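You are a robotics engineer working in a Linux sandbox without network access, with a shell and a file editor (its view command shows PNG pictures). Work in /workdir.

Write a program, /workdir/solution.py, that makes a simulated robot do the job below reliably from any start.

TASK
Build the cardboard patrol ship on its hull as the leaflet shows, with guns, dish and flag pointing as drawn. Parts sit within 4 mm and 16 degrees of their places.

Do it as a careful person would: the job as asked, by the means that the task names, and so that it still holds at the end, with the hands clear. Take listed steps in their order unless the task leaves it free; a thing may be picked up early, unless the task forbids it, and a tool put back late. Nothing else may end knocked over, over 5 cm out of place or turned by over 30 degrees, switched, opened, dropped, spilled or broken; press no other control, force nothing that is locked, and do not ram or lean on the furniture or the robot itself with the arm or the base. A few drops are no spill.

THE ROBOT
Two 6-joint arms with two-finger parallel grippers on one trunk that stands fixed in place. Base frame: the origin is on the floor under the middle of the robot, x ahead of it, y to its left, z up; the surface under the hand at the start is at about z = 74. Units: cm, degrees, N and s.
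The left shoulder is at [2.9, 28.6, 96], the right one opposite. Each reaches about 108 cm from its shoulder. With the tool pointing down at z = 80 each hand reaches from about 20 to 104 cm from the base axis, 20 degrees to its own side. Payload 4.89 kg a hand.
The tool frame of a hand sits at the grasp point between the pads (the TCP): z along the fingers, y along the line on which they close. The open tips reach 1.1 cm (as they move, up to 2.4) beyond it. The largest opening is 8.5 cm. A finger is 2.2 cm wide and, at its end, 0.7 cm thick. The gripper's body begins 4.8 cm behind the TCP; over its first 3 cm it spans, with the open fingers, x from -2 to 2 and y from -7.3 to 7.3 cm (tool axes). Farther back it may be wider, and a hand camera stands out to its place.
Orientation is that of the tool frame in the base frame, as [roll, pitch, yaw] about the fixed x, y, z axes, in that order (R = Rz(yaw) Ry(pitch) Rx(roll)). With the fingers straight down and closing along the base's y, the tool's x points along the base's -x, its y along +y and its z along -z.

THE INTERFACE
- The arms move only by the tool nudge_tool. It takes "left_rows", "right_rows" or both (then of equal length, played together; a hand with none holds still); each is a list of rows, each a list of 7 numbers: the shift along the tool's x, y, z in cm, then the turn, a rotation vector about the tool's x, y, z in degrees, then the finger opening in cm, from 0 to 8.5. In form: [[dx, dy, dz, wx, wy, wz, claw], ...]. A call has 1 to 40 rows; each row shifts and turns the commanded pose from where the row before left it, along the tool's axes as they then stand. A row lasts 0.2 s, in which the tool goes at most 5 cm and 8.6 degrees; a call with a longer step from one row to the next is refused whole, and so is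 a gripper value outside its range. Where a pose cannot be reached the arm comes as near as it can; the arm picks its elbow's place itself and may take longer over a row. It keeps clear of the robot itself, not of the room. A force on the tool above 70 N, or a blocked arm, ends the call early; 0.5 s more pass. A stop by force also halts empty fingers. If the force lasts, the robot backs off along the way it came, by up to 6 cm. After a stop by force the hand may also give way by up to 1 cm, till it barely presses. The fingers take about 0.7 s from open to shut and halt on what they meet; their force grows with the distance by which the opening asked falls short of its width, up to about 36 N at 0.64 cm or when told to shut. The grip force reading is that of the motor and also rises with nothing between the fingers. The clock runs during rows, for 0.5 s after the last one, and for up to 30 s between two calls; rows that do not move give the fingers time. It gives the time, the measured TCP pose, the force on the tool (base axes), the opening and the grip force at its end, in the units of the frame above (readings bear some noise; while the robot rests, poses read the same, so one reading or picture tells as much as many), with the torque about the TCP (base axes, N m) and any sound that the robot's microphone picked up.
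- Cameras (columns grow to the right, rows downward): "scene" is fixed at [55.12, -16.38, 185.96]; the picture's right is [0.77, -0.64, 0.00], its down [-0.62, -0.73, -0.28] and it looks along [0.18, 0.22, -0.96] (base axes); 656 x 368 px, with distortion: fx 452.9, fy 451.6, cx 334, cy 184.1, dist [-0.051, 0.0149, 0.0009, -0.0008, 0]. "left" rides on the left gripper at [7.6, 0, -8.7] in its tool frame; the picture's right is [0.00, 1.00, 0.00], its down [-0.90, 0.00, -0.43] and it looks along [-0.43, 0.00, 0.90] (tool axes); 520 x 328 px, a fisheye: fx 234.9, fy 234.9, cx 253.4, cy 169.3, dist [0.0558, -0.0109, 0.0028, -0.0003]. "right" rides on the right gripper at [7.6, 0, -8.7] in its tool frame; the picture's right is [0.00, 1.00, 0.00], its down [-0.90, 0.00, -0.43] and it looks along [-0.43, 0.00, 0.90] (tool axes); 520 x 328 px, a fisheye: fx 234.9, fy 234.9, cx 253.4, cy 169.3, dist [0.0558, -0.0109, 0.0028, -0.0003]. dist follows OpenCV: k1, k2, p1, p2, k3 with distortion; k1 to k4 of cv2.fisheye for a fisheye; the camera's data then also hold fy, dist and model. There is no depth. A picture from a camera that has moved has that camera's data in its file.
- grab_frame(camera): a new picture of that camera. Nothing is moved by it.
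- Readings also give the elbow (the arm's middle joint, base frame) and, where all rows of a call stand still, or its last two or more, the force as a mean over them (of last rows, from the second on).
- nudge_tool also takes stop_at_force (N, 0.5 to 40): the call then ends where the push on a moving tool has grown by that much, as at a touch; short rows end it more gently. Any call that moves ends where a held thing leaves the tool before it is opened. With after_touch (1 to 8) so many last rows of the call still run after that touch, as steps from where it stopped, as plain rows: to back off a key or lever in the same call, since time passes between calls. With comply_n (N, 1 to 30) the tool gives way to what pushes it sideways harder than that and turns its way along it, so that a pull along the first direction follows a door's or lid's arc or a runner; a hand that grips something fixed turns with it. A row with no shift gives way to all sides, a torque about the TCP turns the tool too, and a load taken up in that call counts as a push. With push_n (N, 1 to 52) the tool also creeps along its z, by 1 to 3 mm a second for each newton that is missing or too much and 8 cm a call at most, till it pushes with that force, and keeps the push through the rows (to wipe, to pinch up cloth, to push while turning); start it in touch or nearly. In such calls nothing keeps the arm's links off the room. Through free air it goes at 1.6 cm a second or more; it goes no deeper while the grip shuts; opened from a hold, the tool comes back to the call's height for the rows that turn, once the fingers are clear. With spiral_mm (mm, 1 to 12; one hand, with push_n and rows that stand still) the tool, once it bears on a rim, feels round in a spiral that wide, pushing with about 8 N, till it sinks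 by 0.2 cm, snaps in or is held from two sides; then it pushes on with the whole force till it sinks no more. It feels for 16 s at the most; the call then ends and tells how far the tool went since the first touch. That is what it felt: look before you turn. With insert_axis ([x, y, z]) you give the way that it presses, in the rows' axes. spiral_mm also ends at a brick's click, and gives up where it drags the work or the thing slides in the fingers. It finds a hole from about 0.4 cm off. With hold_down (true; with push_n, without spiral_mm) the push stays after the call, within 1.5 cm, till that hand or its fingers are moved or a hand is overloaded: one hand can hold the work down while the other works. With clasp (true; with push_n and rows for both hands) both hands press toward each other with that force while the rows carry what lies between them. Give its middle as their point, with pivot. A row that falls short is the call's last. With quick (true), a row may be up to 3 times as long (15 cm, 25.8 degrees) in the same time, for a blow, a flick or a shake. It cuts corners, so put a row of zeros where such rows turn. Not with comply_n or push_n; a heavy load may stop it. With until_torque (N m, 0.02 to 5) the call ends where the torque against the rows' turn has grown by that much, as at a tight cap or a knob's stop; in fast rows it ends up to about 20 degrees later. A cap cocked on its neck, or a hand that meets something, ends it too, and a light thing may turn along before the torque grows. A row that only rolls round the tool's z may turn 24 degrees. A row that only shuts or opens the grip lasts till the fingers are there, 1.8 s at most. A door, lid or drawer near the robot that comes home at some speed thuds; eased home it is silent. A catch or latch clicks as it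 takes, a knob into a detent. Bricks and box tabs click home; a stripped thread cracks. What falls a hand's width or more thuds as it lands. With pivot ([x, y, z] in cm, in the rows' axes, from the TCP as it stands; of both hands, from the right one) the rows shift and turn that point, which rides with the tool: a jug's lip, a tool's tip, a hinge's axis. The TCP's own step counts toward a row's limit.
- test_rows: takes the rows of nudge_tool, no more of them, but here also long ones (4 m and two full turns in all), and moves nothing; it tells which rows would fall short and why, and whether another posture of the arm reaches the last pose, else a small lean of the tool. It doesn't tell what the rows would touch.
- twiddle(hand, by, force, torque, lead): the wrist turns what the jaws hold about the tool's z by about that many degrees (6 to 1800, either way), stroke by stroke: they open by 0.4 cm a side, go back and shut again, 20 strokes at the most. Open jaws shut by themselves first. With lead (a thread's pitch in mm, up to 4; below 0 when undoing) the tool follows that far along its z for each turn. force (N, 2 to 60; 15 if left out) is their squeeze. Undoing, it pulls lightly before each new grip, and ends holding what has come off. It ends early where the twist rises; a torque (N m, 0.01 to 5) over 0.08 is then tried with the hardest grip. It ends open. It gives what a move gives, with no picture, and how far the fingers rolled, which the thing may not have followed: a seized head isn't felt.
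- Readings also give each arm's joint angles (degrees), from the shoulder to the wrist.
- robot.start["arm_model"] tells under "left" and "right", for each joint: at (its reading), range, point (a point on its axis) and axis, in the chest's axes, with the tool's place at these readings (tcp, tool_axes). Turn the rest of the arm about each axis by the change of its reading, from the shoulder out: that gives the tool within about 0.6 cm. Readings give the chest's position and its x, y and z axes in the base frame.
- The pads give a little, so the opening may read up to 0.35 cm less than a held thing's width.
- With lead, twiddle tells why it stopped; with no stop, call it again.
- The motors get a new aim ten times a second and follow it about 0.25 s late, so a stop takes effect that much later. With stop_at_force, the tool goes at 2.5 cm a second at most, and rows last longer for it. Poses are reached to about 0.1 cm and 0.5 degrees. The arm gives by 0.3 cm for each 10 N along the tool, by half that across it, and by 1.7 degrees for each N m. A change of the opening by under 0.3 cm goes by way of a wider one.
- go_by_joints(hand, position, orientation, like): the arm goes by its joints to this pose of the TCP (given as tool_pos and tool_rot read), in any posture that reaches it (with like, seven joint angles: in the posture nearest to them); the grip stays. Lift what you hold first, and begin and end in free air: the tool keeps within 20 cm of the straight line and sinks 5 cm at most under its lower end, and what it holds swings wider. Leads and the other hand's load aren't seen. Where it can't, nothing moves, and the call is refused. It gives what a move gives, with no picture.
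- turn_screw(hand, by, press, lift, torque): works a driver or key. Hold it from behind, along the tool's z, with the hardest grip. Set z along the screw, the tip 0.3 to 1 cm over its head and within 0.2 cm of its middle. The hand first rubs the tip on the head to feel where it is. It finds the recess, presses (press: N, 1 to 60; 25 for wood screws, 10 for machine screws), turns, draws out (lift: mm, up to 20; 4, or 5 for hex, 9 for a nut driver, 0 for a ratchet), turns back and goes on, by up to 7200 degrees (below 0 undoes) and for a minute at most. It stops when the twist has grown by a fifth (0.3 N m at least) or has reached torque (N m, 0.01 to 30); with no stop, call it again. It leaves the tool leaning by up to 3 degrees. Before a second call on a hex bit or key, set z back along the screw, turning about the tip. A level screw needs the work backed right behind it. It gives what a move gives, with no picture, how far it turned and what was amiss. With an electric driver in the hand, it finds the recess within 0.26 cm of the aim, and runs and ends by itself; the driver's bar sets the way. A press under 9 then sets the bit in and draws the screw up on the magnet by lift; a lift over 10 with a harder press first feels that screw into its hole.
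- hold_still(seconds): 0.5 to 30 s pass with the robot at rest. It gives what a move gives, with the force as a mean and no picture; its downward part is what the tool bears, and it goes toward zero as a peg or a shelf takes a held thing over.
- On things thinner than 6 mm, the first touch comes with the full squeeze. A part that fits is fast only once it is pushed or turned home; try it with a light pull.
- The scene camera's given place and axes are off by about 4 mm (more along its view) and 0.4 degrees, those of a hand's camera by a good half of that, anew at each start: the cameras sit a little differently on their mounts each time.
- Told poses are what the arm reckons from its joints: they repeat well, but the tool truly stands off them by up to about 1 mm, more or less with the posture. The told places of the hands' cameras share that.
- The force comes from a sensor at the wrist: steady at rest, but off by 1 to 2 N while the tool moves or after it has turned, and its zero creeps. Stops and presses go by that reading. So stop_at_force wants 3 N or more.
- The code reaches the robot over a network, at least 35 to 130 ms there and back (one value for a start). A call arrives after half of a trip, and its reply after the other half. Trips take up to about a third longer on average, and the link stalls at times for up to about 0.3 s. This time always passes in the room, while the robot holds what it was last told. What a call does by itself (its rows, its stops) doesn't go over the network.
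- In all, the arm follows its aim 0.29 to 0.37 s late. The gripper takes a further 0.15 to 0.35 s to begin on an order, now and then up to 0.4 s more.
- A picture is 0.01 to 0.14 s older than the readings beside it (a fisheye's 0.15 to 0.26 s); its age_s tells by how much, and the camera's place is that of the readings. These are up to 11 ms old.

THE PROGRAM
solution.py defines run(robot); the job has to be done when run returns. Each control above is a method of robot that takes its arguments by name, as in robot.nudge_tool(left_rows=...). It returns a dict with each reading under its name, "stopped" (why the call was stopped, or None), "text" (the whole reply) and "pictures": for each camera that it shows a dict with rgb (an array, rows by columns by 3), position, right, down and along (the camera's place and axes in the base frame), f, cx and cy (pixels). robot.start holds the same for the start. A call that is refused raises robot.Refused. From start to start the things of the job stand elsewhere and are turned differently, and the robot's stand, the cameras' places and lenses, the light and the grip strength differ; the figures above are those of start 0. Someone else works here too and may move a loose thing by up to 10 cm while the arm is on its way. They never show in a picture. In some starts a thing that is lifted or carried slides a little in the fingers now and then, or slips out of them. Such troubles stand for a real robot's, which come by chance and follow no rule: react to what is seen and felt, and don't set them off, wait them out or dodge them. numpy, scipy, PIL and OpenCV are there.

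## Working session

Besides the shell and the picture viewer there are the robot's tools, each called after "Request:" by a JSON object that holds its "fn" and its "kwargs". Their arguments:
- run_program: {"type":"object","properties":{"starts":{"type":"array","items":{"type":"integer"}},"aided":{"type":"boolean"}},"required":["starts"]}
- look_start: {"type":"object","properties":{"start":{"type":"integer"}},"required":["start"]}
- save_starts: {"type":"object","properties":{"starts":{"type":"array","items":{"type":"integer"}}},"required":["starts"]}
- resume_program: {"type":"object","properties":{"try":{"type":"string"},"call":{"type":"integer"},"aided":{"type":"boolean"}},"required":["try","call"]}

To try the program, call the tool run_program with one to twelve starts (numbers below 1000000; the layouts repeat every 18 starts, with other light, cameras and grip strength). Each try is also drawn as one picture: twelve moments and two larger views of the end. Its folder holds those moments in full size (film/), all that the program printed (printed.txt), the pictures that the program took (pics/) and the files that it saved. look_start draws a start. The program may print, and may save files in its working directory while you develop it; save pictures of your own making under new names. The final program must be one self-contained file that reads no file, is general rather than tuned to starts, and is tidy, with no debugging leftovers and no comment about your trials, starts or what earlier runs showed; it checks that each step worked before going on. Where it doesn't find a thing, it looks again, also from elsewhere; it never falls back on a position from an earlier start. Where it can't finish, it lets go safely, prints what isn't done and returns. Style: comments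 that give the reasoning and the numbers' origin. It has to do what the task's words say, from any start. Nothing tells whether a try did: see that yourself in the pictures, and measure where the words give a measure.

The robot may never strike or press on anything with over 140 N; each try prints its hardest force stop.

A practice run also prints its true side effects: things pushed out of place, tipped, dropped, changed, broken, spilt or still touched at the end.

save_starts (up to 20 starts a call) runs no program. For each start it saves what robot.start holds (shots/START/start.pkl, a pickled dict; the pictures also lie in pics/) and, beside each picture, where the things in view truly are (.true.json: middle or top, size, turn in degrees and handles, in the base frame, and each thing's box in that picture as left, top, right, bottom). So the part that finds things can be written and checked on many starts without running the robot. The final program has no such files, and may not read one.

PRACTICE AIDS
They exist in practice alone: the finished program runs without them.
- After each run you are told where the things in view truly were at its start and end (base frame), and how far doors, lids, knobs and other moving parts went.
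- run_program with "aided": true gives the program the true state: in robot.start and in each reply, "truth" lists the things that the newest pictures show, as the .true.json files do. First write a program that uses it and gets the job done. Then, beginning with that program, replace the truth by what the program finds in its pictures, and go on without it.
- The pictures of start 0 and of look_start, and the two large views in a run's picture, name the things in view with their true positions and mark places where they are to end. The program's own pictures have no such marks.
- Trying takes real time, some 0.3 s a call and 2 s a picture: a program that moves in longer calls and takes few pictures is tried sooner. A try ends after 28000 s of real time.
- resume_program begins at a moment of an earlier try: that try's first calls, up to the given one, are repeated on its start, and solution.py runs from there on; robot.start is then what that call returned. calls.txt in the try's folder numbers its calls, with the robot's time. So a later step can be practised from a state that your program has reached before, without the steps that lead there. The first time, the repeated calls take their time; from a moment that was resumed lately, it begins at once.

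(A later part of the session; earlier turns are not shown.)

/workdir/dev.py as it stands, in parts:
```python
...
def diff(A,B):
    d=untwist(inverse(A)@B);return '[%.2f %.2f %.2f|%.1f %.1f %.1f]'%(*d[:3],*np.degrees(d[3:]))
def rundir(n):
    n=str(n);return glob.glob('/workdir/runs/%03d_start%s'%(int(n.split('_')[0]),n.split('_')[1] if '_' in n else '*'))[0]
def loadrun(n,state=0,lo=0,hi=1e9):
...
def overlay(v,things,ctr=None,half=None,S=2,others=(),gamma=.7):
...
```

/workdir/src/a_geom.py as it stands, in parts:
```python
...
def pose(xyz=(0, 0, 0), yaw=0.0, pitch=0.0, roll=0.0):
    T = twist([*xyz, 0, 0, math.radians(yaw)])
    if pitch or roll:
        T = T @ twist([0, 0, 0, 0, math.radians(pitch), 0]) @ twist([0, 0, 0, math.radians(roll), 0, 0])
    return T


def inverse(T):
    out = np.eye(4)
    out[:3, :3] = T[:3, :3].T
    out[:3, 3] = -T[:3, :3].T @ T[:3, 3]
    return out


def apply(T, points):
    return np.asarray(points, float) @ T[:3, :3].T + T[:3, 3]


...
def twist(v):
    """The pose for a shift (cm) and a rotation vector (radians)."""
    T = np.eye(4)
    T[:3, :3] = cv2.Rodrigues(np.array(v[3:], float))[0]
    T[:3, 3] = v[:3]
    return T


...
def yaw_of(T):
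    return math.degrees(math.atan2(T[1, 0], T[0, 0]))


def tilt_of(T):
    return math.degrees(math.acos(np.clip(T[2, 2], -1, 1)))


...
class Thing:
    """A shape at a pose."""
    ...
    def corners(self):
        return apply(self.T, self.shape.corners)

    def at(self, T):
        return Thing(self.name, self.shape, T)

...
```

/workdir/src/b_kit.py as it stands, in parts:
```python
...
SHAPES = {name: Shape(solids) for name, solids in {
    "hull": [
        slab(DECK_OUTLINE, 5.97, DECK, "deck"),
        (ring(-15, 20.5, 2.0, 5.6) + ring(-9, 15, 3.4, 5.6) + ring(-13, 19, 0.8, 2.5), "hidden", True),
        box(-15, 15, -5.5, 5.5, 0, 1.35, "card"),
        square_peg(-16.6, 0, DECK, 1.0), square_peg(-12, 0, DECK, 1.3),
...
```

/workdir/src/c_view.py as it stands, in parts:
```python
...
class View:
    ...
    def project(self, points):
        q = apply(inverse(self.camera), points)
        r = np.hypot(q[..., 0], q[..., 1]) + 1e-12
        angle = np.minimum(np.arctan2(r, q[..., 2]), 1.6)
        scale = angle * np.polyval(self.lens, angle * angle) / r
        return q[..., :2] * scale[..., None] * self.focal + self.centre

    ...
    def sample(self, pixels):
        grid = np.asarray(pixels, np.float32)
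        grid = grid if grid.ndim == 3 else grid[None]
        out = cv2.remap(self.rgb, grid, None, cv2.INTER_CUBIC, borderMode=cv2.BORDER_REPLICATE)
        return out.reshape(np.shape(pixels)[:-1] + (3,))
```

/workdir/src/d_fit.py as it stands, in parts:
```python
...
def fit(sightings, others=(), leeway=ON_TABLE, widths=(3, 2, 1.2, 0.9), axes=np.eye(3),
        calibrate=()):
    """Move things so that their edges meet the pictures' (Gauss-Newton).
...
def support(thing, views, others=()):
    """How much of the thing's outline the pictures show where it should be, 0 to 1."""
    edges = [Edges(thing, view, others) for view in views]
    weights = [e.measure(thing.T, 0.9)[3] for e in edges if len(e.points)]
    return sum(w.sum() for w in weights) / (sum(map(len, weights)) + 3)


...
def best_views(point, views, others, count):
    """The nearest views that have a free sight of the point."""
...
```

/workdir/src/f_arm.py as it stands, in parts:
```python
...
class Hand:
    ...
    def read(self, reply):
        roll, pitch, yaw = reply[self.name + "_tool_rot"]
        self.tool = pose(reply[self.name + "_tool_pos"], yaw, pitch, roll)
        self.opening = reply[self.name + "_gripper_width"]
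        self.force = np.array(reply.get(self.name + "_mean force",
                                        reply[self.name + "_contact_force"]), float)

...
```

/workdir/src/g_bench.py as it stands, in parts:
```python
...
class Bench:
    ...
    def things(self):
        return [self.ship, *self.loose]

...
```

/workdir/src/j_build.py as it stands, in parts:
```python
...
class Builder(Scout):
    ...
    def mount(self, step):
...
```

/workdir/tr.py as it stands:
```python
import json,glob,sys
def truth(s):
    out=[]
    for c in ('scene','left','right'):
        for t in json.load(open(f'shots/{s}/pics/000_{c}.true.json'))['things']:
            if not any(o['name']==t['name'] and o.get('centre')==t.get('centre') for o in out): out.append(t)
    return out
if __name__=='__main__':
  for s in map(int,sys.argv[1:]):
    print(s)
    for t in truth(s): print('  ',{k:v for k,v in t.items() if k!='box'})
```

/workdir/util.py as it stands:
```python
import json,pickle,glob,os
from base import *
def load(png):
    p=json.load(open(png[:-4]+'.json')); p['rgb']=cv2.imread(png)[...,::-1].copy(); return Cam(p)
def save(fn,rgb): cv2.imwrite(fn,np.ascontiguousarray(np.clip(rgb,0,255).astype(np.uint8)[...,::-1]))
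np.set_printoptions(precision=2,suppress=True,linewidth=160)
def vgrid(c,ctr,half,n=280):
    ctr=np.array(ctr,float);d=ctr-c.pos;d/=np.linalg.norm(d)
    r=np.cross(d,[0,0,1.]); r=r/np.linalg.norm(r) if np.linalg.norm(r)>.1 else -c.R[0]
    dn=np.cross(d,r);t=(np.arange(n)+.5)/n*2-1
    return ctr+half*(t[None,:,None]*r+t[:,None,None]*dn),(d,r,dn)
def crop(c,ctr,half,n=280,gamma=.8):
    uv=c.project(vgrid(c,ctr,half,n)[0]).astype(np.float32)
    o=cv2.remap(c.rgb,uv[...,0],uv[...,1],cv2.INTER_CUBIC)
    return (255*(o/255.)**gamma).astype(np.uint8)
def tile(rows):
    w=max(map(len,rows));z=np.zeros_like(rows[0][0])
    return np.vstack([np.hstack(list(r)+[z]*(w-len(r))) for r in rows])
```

Request:
{"fn": "run_program", "kwargs": {"starts": [16]}}

```text
start 16: the program ran to its end; ended at 580 s after 257 calls; force stops 0; side effects: none; picture: runs/010_start16/film.png
truly, at the start (base frame, cm): model hull middle [58.5, -2.0, 77.6], turned -90.0 degrees; deckhouse middle [81.5, 25.8, 75.8], turned 177.0 degrees; bridge middle [69.0, 13.3, 75.9], turned -64.0 degrees; mast tower middle [55.4, 24.6, 77.1], turned 90.0 degrees; mast platform middle [72.9, -30.1, 75.0], turned -12.0 degrees; mast middle [38.3, -9.3, 76.1], turned 94.0 degrees; radar dish middle [58.2, -30.9, 75.6], turned -16.0 degrees; red flag middle [44.8, -8.4, 76.2], turned -112.0 degrees; radome middle [39.7, -14.0, 75.1], turned -76.0 degrees; gun platform middle [45.5, 9.5, 75.6], turned 119.0 degrees; main gun middle [71.0, 29.9, 74.9], turned -4.0 degrees; anchor locker middle [69.8, -10.9, 74.7], turned 96.0 degrees; tube cradle middle [78.2, 11.8, 74.7], turned -79.0 degrees; tube bundle middle [71.0, 3.7, 74.7], turned -157.0 degrees; tube bundle middle [79.3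, 4.4, 74.7], turned 79.0 degrees; hangar middle [73.5, -5.0, 75.8], turned 18.0 degrees
truly, at the end (base frame, cm): model hull middle [58.5, -2.0, 77.6], turned -90.0 degrees; deckhouse middle [81.5, 25.7, 75.8], turned 178.0 degrees; bridge middle [69.1, 13.4, 75.9], turned -64.0 degrees; mast tower middle [55.4, 24.6, 77.1], turned 90.0 degrees; mast platform middle [72.9, -30.1, 75.0], turned -12.0 degrees; mast middle [38.3, -9.3, 76.1], turned 94.0 degrees; radar dish middle [58.1, -30.8, 75.6], turned -16.0 degrees; red flag middle [44.8, -8.4, 76.2], turned -112.0 degrees; radome middle [39.7, -14.0, 75.1], turned -76.0 degrees; gun platform middle [45.8, 9.7, 75.6], turned 120.0 degrees; main gun middle [71.0, 29.8, 74.9], turned -4.0 degrees; anchor locker middle [69.8, -10.9, 74.7], turned 96.0 degrees; tube cradle middle [78.2, 11.7, 74.7], turned -79.0 degrees; tube bundle middle [71.0, 3.7, 74.7], turned -157.0 degrees; tube bundle middle [79.3, 4.4, 74.7], turned 79.0 degrees; hangar middle [80.2, -6.3, 75.8], turned 25.0 degrees
9    mv l 21 [ 55.1   19.93 104.99] e [ 0.1  -0.07 -0.01] 0.40 F [ 3.03  2.24 -1.1 ] w 8.52 
 230    mv l 7 [ 55.     2.95 104.92] e [ 0.   -0.05 -0.08] 0.20 F [ 3.45  2.01 -0.67] w 8.52 
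 231 UNDER radar dish
 232    mv l 7 [ 55.06  19.98 104.98] e [ 0.06 -0.02 -0.02] 0.20 F [ 2.4   2.93 -1.53] w 8.52 
 233    mv l 25 [ 42.13  59.95 110.01] e [ 0.13 -0.05  0.02] 0.20 F [-0.04 -0.29 -0.22] w 8.52 
 234    mv r 22 [ 58.07 -30.79  77.88] e [-0.08  0.1  -0.08] 0.30 F [ 0.32  0.19 -0.15] w 1.44 
 235    mv r 4 [ 58.05 -30.8   76.88] e [-0.1   0.09 -0.08] 0.30 F [0.39 0.19 0.25] w 1.44 
 236    mv r 3 [ 58.05 -30.8   76.88] e [-0.1   0.09 -0.08] 0.30 F [0.49 0.27 0.15] w 3.12 
 237    mv r 7 [ 58.03 -30.8   81.81] e [-0.12  0.09 -0.15] 0.30 F [ 0.26  0.12 -0.63] w 3.12 
 237 STEP small gun right
 238    mv r 32 [ 62.36 -25.2   84.12] e [-0.17  0.11 -0.13] 0.30 F [-4.72 -5.33 -0.01] w 3.00 
 239   over [0.16 -0.00 0.00|-0.0 -0.0 0.0] 0.86
 240    mv r 8 [ 65.61 -31.8   79.18] e [-0.15  0.13 -0.08] 0.30 F [-4.41 -5.24  0.11] w 3.00 
 241   hover [-0.00 0.00 0.03|-0.0 -0.1 0.2] 0.73 74.02
 242    mv r 7 [ 65.63 -31.81  76.66] e [-0.13  0.13 -0.12] 0.10 F [0.03 0.11 0.11] w 3.00 
 243    mv r 3 [ 65.63 -31.81  76.66] e [-0.13  0.13 -0.12] 0.10 F [-0.16  0.18 -0.03] w 1.39 
 244   shut [-0.00 -0.07 0.00|0.1 -0.1 -0.7] 0.65 inhand [-0.22 0.01 0.11|0.1 -0.0 -0.8] dw -0.01
 245    mv r 40 [ 56.69  -8.8  106.18] e [-0.15  0.16 -0.12] 0.40 F [ 4.4  4.7 -2.5] w 1.39 
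 246    mv r 9 [ 54.92  -4.05 106.13] e [-0.08  0.15 -0.17] 0.20 F [ 4.17  5.05 -2.97] w 1.39 
 247   load [-0.32 -0.00 0.25|0.1 5.4 -0.4] 0.63 0.65 px 0.78
 248    mv l 21 [ 55.06  19.96 104.95] e [ 0.06 -0.04 -0.05] 0.10 F [ 3.26  2.18 -1.33] w 8.52 
 249    mv l 7 [ 54.95   2.94 104.84] e [-0.05 -0.06 -0.16] 0.10 F [ 3.7   1.96 -1.  ] w 8.52 
 250 UNDER small gun
 251    mv l 7 [ 55.06  19.97 104.95] e [ 0.06 -0.03 -0.05] 0.10 F [ 2.58  2.71 -1.53] w 8.52 
 252    mv l 25 [ 42.1   59.93 109.97] e [ 0.1  -0.07 -0.02] 0.00 F [ 0.04 -0.21 -0.4 ] w 8.52 
 253    mv r 40 [ 65.59 -31.83  94.83] e [-0.17  0.11 -0.06] 0.40 F [0.  0.5 0.3] w 1.39 
 254    mv r 9 [ 65.64 -31.86  77.69] e [-0.12  0.08 -0.09] 0.40 F [-0.18  0.08 -0.1 ] w 1.39 
 255    mv r 4 [ 65.63 -31.84  76.69] e [-0.13  0.1  -0.09] 0.40 F [0.11 0.3  0.27] w 1.39 
 256    mv r 3 [ 65.63 -31.85  76.7 ] e [-0.13  0.09 -0.08] 0.50 F [0.15 0.04 0.13] w 3.05 
 257    mv r 7 [ 65.61 -31.84  81.64] e [-0.15  0.1  -0.14] 0.50 F [-0.14  0.19 -0.53] w 3.05
```

```bash
cd /workdir; grep -v " mv \|found" runs/010_start16/printed.txt | cut -c1-150 | head -48; cat > t1.py <<'E'
from dev import *
import re
H,B,V=loadrun(10);out=[]
for c,n in re.findall(r'(\d+) UNDER (.*)',open(rundir(10)+'/printed.txt').read()):
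    v=V[int(c)];tool,_,ld=v.tools['left' if v.hand.name=='right' else 'right'];th=Thing(n,SHAPES[n],tool@ld[1])
    fit([(th,[v])],(),(.5,.5,.3,1,1,2),(5,3,2,1.2))
    h=max(np.abs(th.shape.corners[th.shape.corners[:,2]<.1,:2]).max()+.5,2);t=(np.arange(330)+.5)/165*h-h
    P=np.stack(np.broadcast_arrays(t[None,:],t[:,None],0),-1)
    im=255*(np.clip(v.sample(v.project(apply(th.T,P))),0,255)/255)**.6
    for k in range(-int(h),int(h)+1):
        i=min(329,int((k+h)/h*165));im[i,::6]=im[::6,i]=(255,0,0) if k else (0,0,255)
    out.append(im)
save('tmp/a.png',tile([out[:3],out[3:6],out[6:]]))
E
python t1.py
```

```text
mat 1.1166787
  65 ship [58.63 -2.03 73.99] -89.92 0.28 0.74 [array([-0.11, -0.19,  0.04,  0.2 ,  0.4 , -0.01]), array([0.13, 0.08, 0.04, 0.13, 0.12, 0.17])]
  65 CHECKPOINT 0 clock 75.60 cpu 18.46
  91 STEP deckhouse left
  94   over [0.00 0.05 0.06|0.1 -0.0 0.2] 0.81
  96   hover [0.02 -0.00 0.07|0.1 -0.4 -0.1] 0.84 74.05
  99   shut [-0.02 0.07 -0.01|-0.0 0.1 0.0] 0.79 inhand [0.06 0.10 0.03|-0.0 0.1 -0.1] dw 0.01
 101   load [-0.02 0.01 -0.04|0.2 -0.4 0.0] 0.56 0.60 px 0.49
 104 UNDER deckhouse
 110 STEP bridge left
 112   over [-0.15 0.06 0.01|0.1 0.0 -0.2] 0.79
 114   hover [0.00 -0.02 0.03|0.1 -0.1 0.0] 0.63 74.02
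 117   shut [-0.04 0.10 -0.01|0.1 0.0 0.6] 0.61 inhand [0.01 -0.11 0.02|0.0 -0.1 0.7] dw 0.01
 119   load [-0.00 -0.00 -0.00|0.0 0.2 -0.4] 0.69 0.70 px 0.29
 122 UNDER bridge
 128 STEP tube cradle left
 130   over [-0.06 -0.03 0.03|-0.0 0.2 -0.2] 0.83
 132   hover [0.00 0.00 0.02|0.1 0.1 0.0] 0.81 74.00
 135   shut [-0.12 -0.01 0.00|0.1 -0.1 -0.0] 0.76 inhand [-0.10 0.08 -0.03|0.2 -0.1 0.2] dw 0.00
 137   load [-0.00 0.00 -0.00|0.2 -0.0 -0.0] 0.76 0.76 px 0.14
 140 UNDER tube cradle
 146 STEP gun platform left
 148   over [-0.06 -0.24 0.02|0.0 -0.1 -0.4] 0.69
 150   hover [-0.01 -0.00 0.11|0.0 -0.0 0.2] 0.79 73.97
 153   shut [0.02 -0.06 -0.00|-0.0 0.1 -0.1] 0.39 inhand [0.20 0.22 -0.13|0.0 0.0 -0.1] dw -0.11
 155   load [-0.05 0.03 0.04|-0.2 0.7 0.1] 0.40 0.45 px 0.87
 158 UNDER gun platform
 164 STEP main gun left
 166   over [-0.00 -0.01 0.00|-0.0 -0.0 0.0] 0.89
 168   hover [0.00 -0.01 0.05|-0.1 -0.1 0.2] 0.67 74.01
 171   shut [-0.02 -0.04 -0.01|0.1 0.1 -0.2] 0.60 inhand [-0.09 -0.10 -0.05|-0.1 -0.1 0.2] dw -0.03
 173   load [0.08 0.00 -0.10|0.0 -0.4 -0.0] 0.64 0.66 px 0.43
 176 UNDER main gun
 182 STEP hangar right
 185   over [0.05 0.05 0.03|0.0 0.2 0.3] 0.81
 187   hover [0.00 0.00 0.04|0.1 0.0 -0.0] 0.01 74.08
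 190   shut [-0.05 0.00 0.00|0.0 0.0 0.6] 0.14 inhand [-0.00 0.02 0.11|-0.0 0.2 0.6] dw -0.88
 192   load [-0.10 0.01 0.17|-0.2 -0.3 0.2] 0.14 0.16 px 1.19
 195 UNDER hangar
 201 STEP helideck right
 203   over [0.02 -0.05 0.01|0.1 -0.0 0.0] 0.91
 205   hover [0.04 0.01 0.02|0.0 0.2 0.0] 0.74 74.01
 208   shut [0.12 0.01 0.00|0.1 -0.1 -0.1] 0.76 inhand [0.05 -0.03 -0.04|0.2 -0.0 0.1] dw 0.01
 210   load [0.00 -0.01 -0.02|0.4 -0.1 -0.0] 0.76 0.79 px 0.19
 213 UNDER helideck
 219 STEP radar dish right
 221   over [-0.11 -0.06 0.00|0.0 -0.0 0.4] 0.88
 223   hover [-0.02 -0.00 -0.03|-0.0 0.1 0.2] 0.67 73.96
```

View /workdir/tmp/a.png

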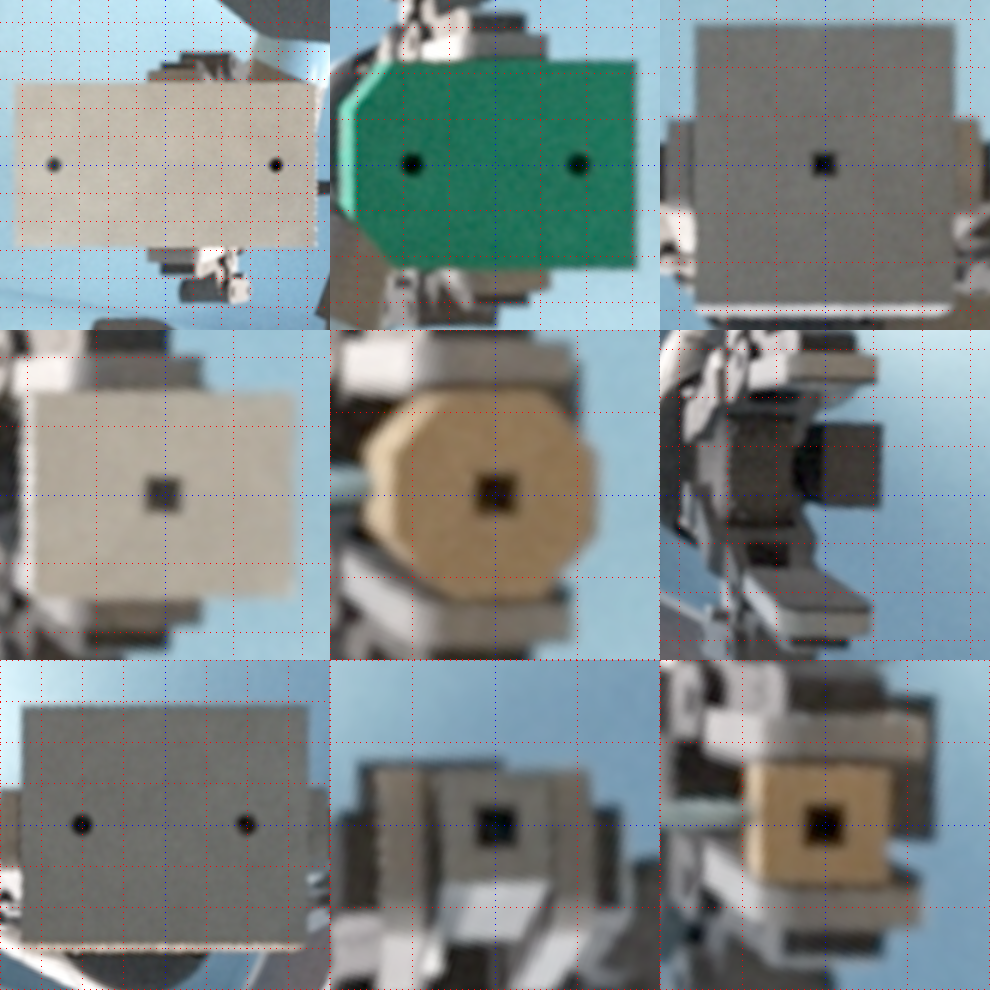

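```bash
cd /workdir
cat > t1.py <<'E'
from dev import *
H,B,V=loadrun(10,hi=91);K=[1,1,1,57.3,57.3,57.3]
sv=[v for k,v in V.items() if 7<k<52];cv=[v for k,v in V.items() if 52<k<=65];yv=[v for k,v in V.items() if 65<k]
hs=list(H.values())
def show(t):print('%-14s'%t,B.ship.T[:3,3],round(tilt_of(B.ship.T),2),*[h.mount_error*K for h in hs],'z parts',np.mean([p.T[2,3] for p in B.loose]).round(2))
show('run');hv=best_views(B.ship.middle,sv,[],12)
for t,ws in(('hull s+y',hv+yv),('hull y',yv),('hull all',hv+yv+cv)):
    fit([(B.ship,ws)],B.loose,leeway=(1,1,.3,.3,.3,5),widths=(3,2,1.2,.9,.9),calibrate=hs);show(t)
for t,ws in(('parts s',[]),('parts s+c',cv),('parts s+y',yv),('parts all',cv+yv)):
    S=[(p,best_views(p.middle,sv,[B.ship],6)+best_views(p.middle,ws,[B.ship],8)) for p in B.loose]
    fit(S,B.things(),leeway=(1,1,.3,.1,.1,5),widths=(3,2,1.2,.9,.9),calibrate=hs);show(t)
for h in hs: print((h.mount@twist(h.mount_error))[:3,3])
for v in cv+yv:
    s=B.ship.at(B.ship.T);fit([(s,[v])],B.loose,(1,1,.3,.3,.3,5));print(v.hand.name,diff(B.ship.T,s.T),support(s,[v]).round(2))
save('tmp/a.png',tile([[overlay(v,[B.ship],S=2)[:500,100:900] for v in cv[:2]],[overlay(v,[B.ship],S=2)[:500,100:900] for v in yv[1:3]]]))
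E
python t1.py
```

```text
run            [58.63 -2.03 73.99] 0.28 [-0.11 -0.19  0.04  0.2   0.4  -0.01] [0.13 0.08 0.04 0.14 0.12 0.17] z parts 73.98
hull s+y       [58.65 -1.98 74.  ] 0.23 [0.08 0.06 0.06 0.64 0.15 0.07] [0.16 0.1  0.04 0.24 0.11 0.31] z parts 73.98
hull y         [58.63 -1.98 73.96] 0.2 [0.1  0.14 0.14 0.93 0.11 0.04] [0.19 0.15 0.04 0.58 0.09 0.2 ] z parts 73.98
hull all       [58.65 -1.99 73.86] 0.18 [ 0.05 -0.07  0.2   0.46  0.18  0.09] [0.14 0.03 0.16 0.19 0.11 0.32] z parts 73.98
parts s        [58.65 -1.99 73.86] 0.18 [-0.01 -0.1   0.04  0.4   0.15 -0.  ] [ 0.03  0.07 -0.01  0.18  0.13  0.2 ] z parts 73.99
parts s+c      [58.65 -1.99 73.86] 0.18 [ 0.09 -0.14  0.15  0.31  0.15 -0.02] [0.14 0.02 0.09 0.14 0.17 0.25] z parts 73.91
parts s+y      [58.65 -1.99 73.86] 0.18 [ 0.1  -0.08  0.18  0.32  0.13  0.02] [ 0.17 -0.    0.04  0.1   0.15  0.3 ] z parts 73.92
parts all      [58.65 -1.99 73.86] 0.18 [ 0.09 -0.1   0.17  0.3   0.15 -0.  ] [0.16 0.01 0.05 0.13 0.13 0.3 ] z parts 73.93
[ 7.44  0.1  -8.65]
[ 7.52  0.23 -8.62]
left [-0.00 0.05 0.08|-0.2 -0.0 0.0] 0.8
left [0.05 0.17 0.06|-0.1 0.0 0.1] 0.85
left [0.06 -0.02 0.10|-0.3 -0.1 0.1] 0.81
right [-0.01 -0.06 0.09|0.1 -0.2 -0.3] 0.76
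right [-0.08 -0.07 0.10|0.0 0.1 0.0] 0.79
right [-0.05 -0.07 0.12|-0.0 0.0 -0.0] 0.83
left [0.01 0.03 0.03|-0.5 0.0 0.0] 0.71
left [0.02 0.06 0.05|-0.3 0.1 0.1] 0.75
left [0.01 0.06 0.08|0.0 -0.0 0.0] 0.81
left [-0.02 0.04 0.05|-0.2 -0.1 0.1] 0.73
left [0.02 0.04 0.07|-0.0 -0.2 0.1] 0.8
left [0.01 0.06 0.07|-0.1 -0.2 0.1] 0.82
right [0.03 -0.13 0.13|-0.4 0.0 -0.0] 0.79
right [0.02 -0.11 0.12|-0.1 -0.0 -0.1] 0.81
right [-0.04 -0.02 0.10|0.5 -0.0 -0.0] 0.7
right [-0.09 -0.10 0.14|0.2 0.0 0.0] 0.74
right [-0.05 -0.09 0.13|-0.1 -0.1 -0.0] 0.83
right [-0.02 -0.10 0.09|-0.2 0.0 -0.0] 0.71
```

View /workdir/tmp/a.png

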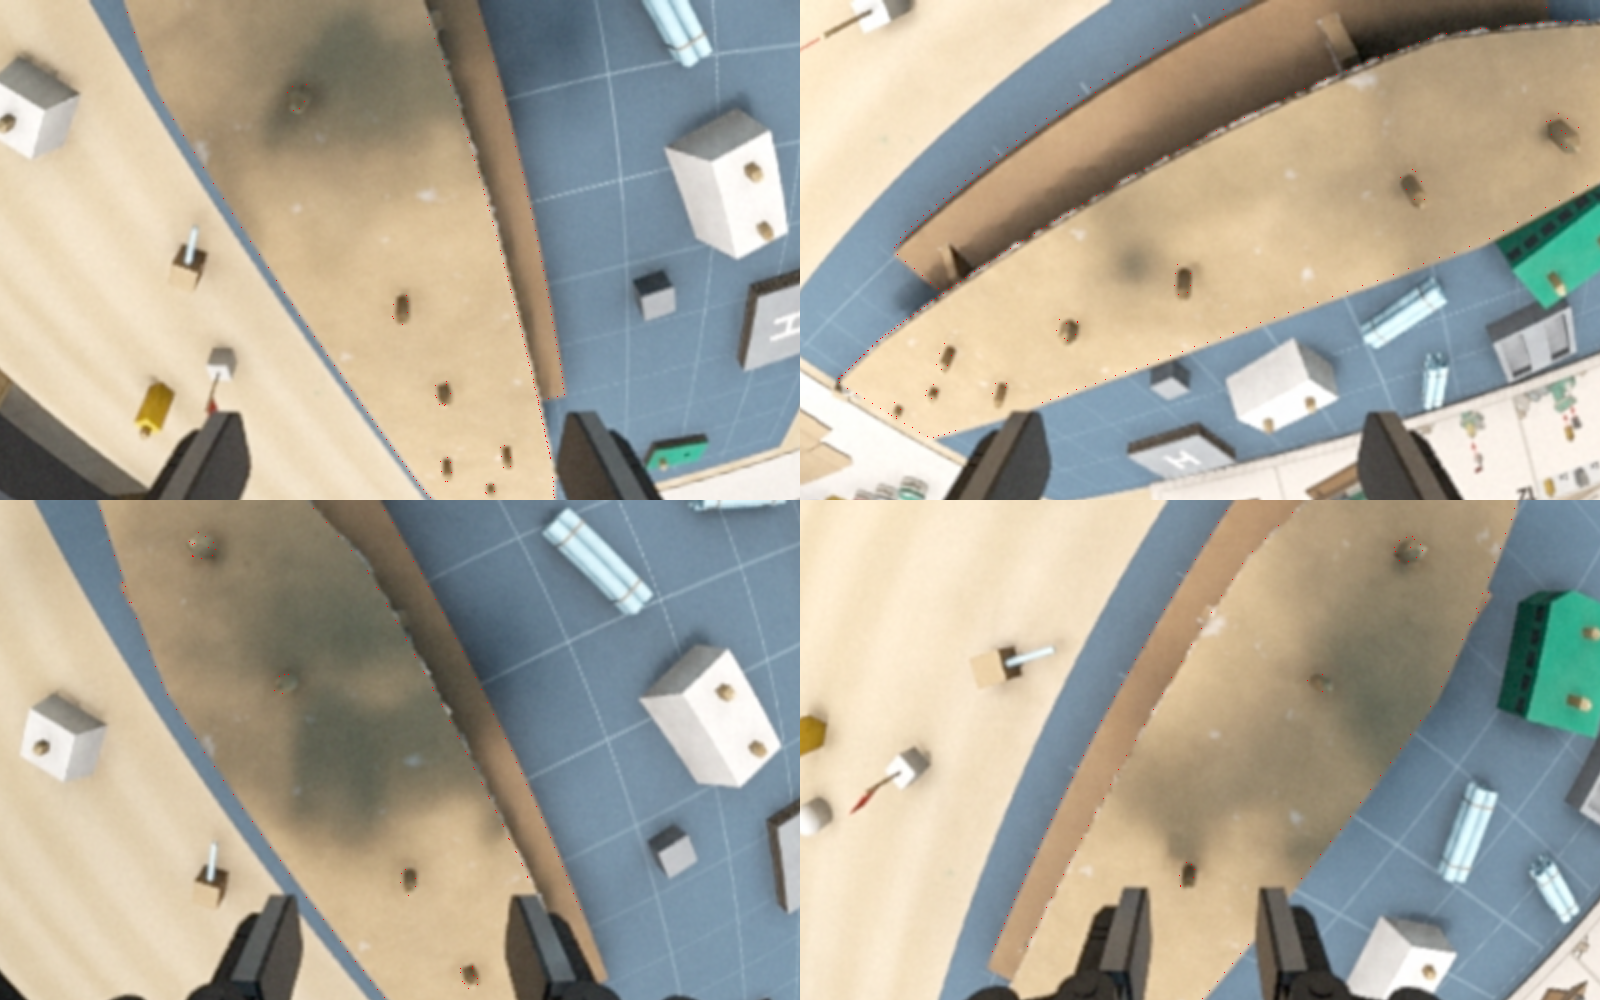

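```bash
cd /workdir; cat > t1.py <<'E'
from dev import *
H,B,V=loadrun(10,hi=91);K=[1,1,1,57.3,57.3,57.3]
for h in H.values():
  sv=[v for k,v in V.items() if 7<k<52 and v.hand is h];cv=[v for k,v in V.items() if 52<k<=65 and v.hand is h];yv=[v for k,v in V.items() if 65<k and v.hand is h]
  m0=h.mount_error.copy()
  for t,ws in(('c',cv),('y3',yv[1:6:2]),('y3b',yv[0:5:2]),('y2',yv[1:5:3]),('all',cv+yv)):
   for ship in (0,1):
    h.mount_error=m0.copy();t0=time.time();P=[p.at(pose([*p.T[:2,3],74],yaw_of(p.T))) for p in B.things()]
    S=[(p,best_views(p.middle,sv,P[:1] if p is not P[0] else [],4)+ws) for p in P[1-ship:] if np.linalg.norm(p.middle-B.ship.middle)<28]
    fit(S,P,leeway=(1,1,.1,.1,.1,5),widths=(3,2,1.2,.9,.9),calibrate=[h]);print(h.name,'%-4s'%t,ship,len(S),h.mount_error*K,np.mean([p.T[2,3] for p,_ in S]).round(2),'tip',(twist(h.mount_error)@inverse(h.mount)@[0,0,2,1]-inverse(h.mount)@[0,0,2,1])[:3],round(time.time()-t0,1))
E
python t1.py
```

```text
left c    0 14 [ 0.08 -0.04 -0.02  0.17  0.19 -0.06] 74.08 tip [ 0.12 -0.08 -0.02] 1.2
left c    1 15 [ 0.07 -0.02 -0.03  0.19  0.2  -0.06] 74.1 tip [ 0.12 -0.07 -0.03] 1.3
left y3   0 14 [ 0.09 -0.08  0.07  0.19  0.18 -0.03] 74.0 tip [ 0.13 -0.12  0.08] 1.1
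left y3   1 15 [ 0.08 -0.07  0.07  0.21  0.19 -0.02] 74.0 tip [ 0.12 -0.12  0.08] 1.3
left y3b  0 14 [ 0.1  -0.07  0.09  0.18  0.13 -0.06] 74.0 tip [ 0.13 -0.11  0.09] 1.2
left y3b  1 15 [ 0.09 -0.07  0.09  0.2   0.15 -0.05] 74.0 tip [ 0.12 -0.11  0.09] 1.3
left y2   0 14 [ 0.08 -0.05  0.07  0.24  0.18 -0.03] 74.0 tip [ 0.13 -0.11  0.08] 1.0
left y2   1 15 [ 0.07 -0.04  0.07  0.26  0.19 -0.02] 74.0 tip [ 0.12 -0.1   0.08] 1.2
left all  0 14 [ 0.08 -0.04 -0.03  0.15  0.19 -0.05] 74.12 tip [ 0.13 -0.08 -0.03] 2.0
left all  1 15 [ 0.07 -0.03 -0.04  0.17  0.2  -0.04] 74.14 tip [ 0.12 -0.07 -0.04] 2.3
right c    0 14 [ 0.17 -0.01  0.04  0.09  0.17  0.24] 73.95 tip [ 0.2  -0.04  0.04] 1.1
right c    1 15 [ 0.16 -0.01  0.04  0.11  0.18  0.23] 73.95 tip [ 0.2  -0.03  0.05] 1.3
right y3   0 14 [ 0.16  0.03 -0.01  0.16  0.15  0.24] 74.0 tip [ 0.19 -0.01 -0.  ] 1.1
right y3   1 15 [ 0.15  0.06 -0.    0.22  0.17  0.23] 74.0 tip [0.18 0.01 0.01] 1.3
right y3b  0 14 [ 0.18  0.03 -0.01  0.16  0.15  0.23] 74.0 tip [ 0.21 -0.01 -0.  ] 1.1
right y3b  1 15 [ 0.17  0.04 -0.01  0.18  0.16  0.23] 74.0 tip [ 0.2  -0.01  0.  ] 1.3
right y2   0 14 [ 0.17  0.03 -0.    0.16  0.15  0.24] 74.0 tip [ 0.2  -0.01  0.  ] 1.0
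right y2   1 15 [ 0.17  0.03 -0.    0.17  0.16  0.24] 74.0 tip [ 0.2  -0.01  0.  ] 1.1
right all  0 14 [ 0.16 -0.02  0.05  0.11  0.17  0.23] 73.94 tip [ 0.19 -0.05  0.05] 1.9
right all  1 15 [ 0.16 -0.    0.05  0.14  0.18  0.23] 73.95 tip [ 0.19 -0.03  0.06] 2.3
```

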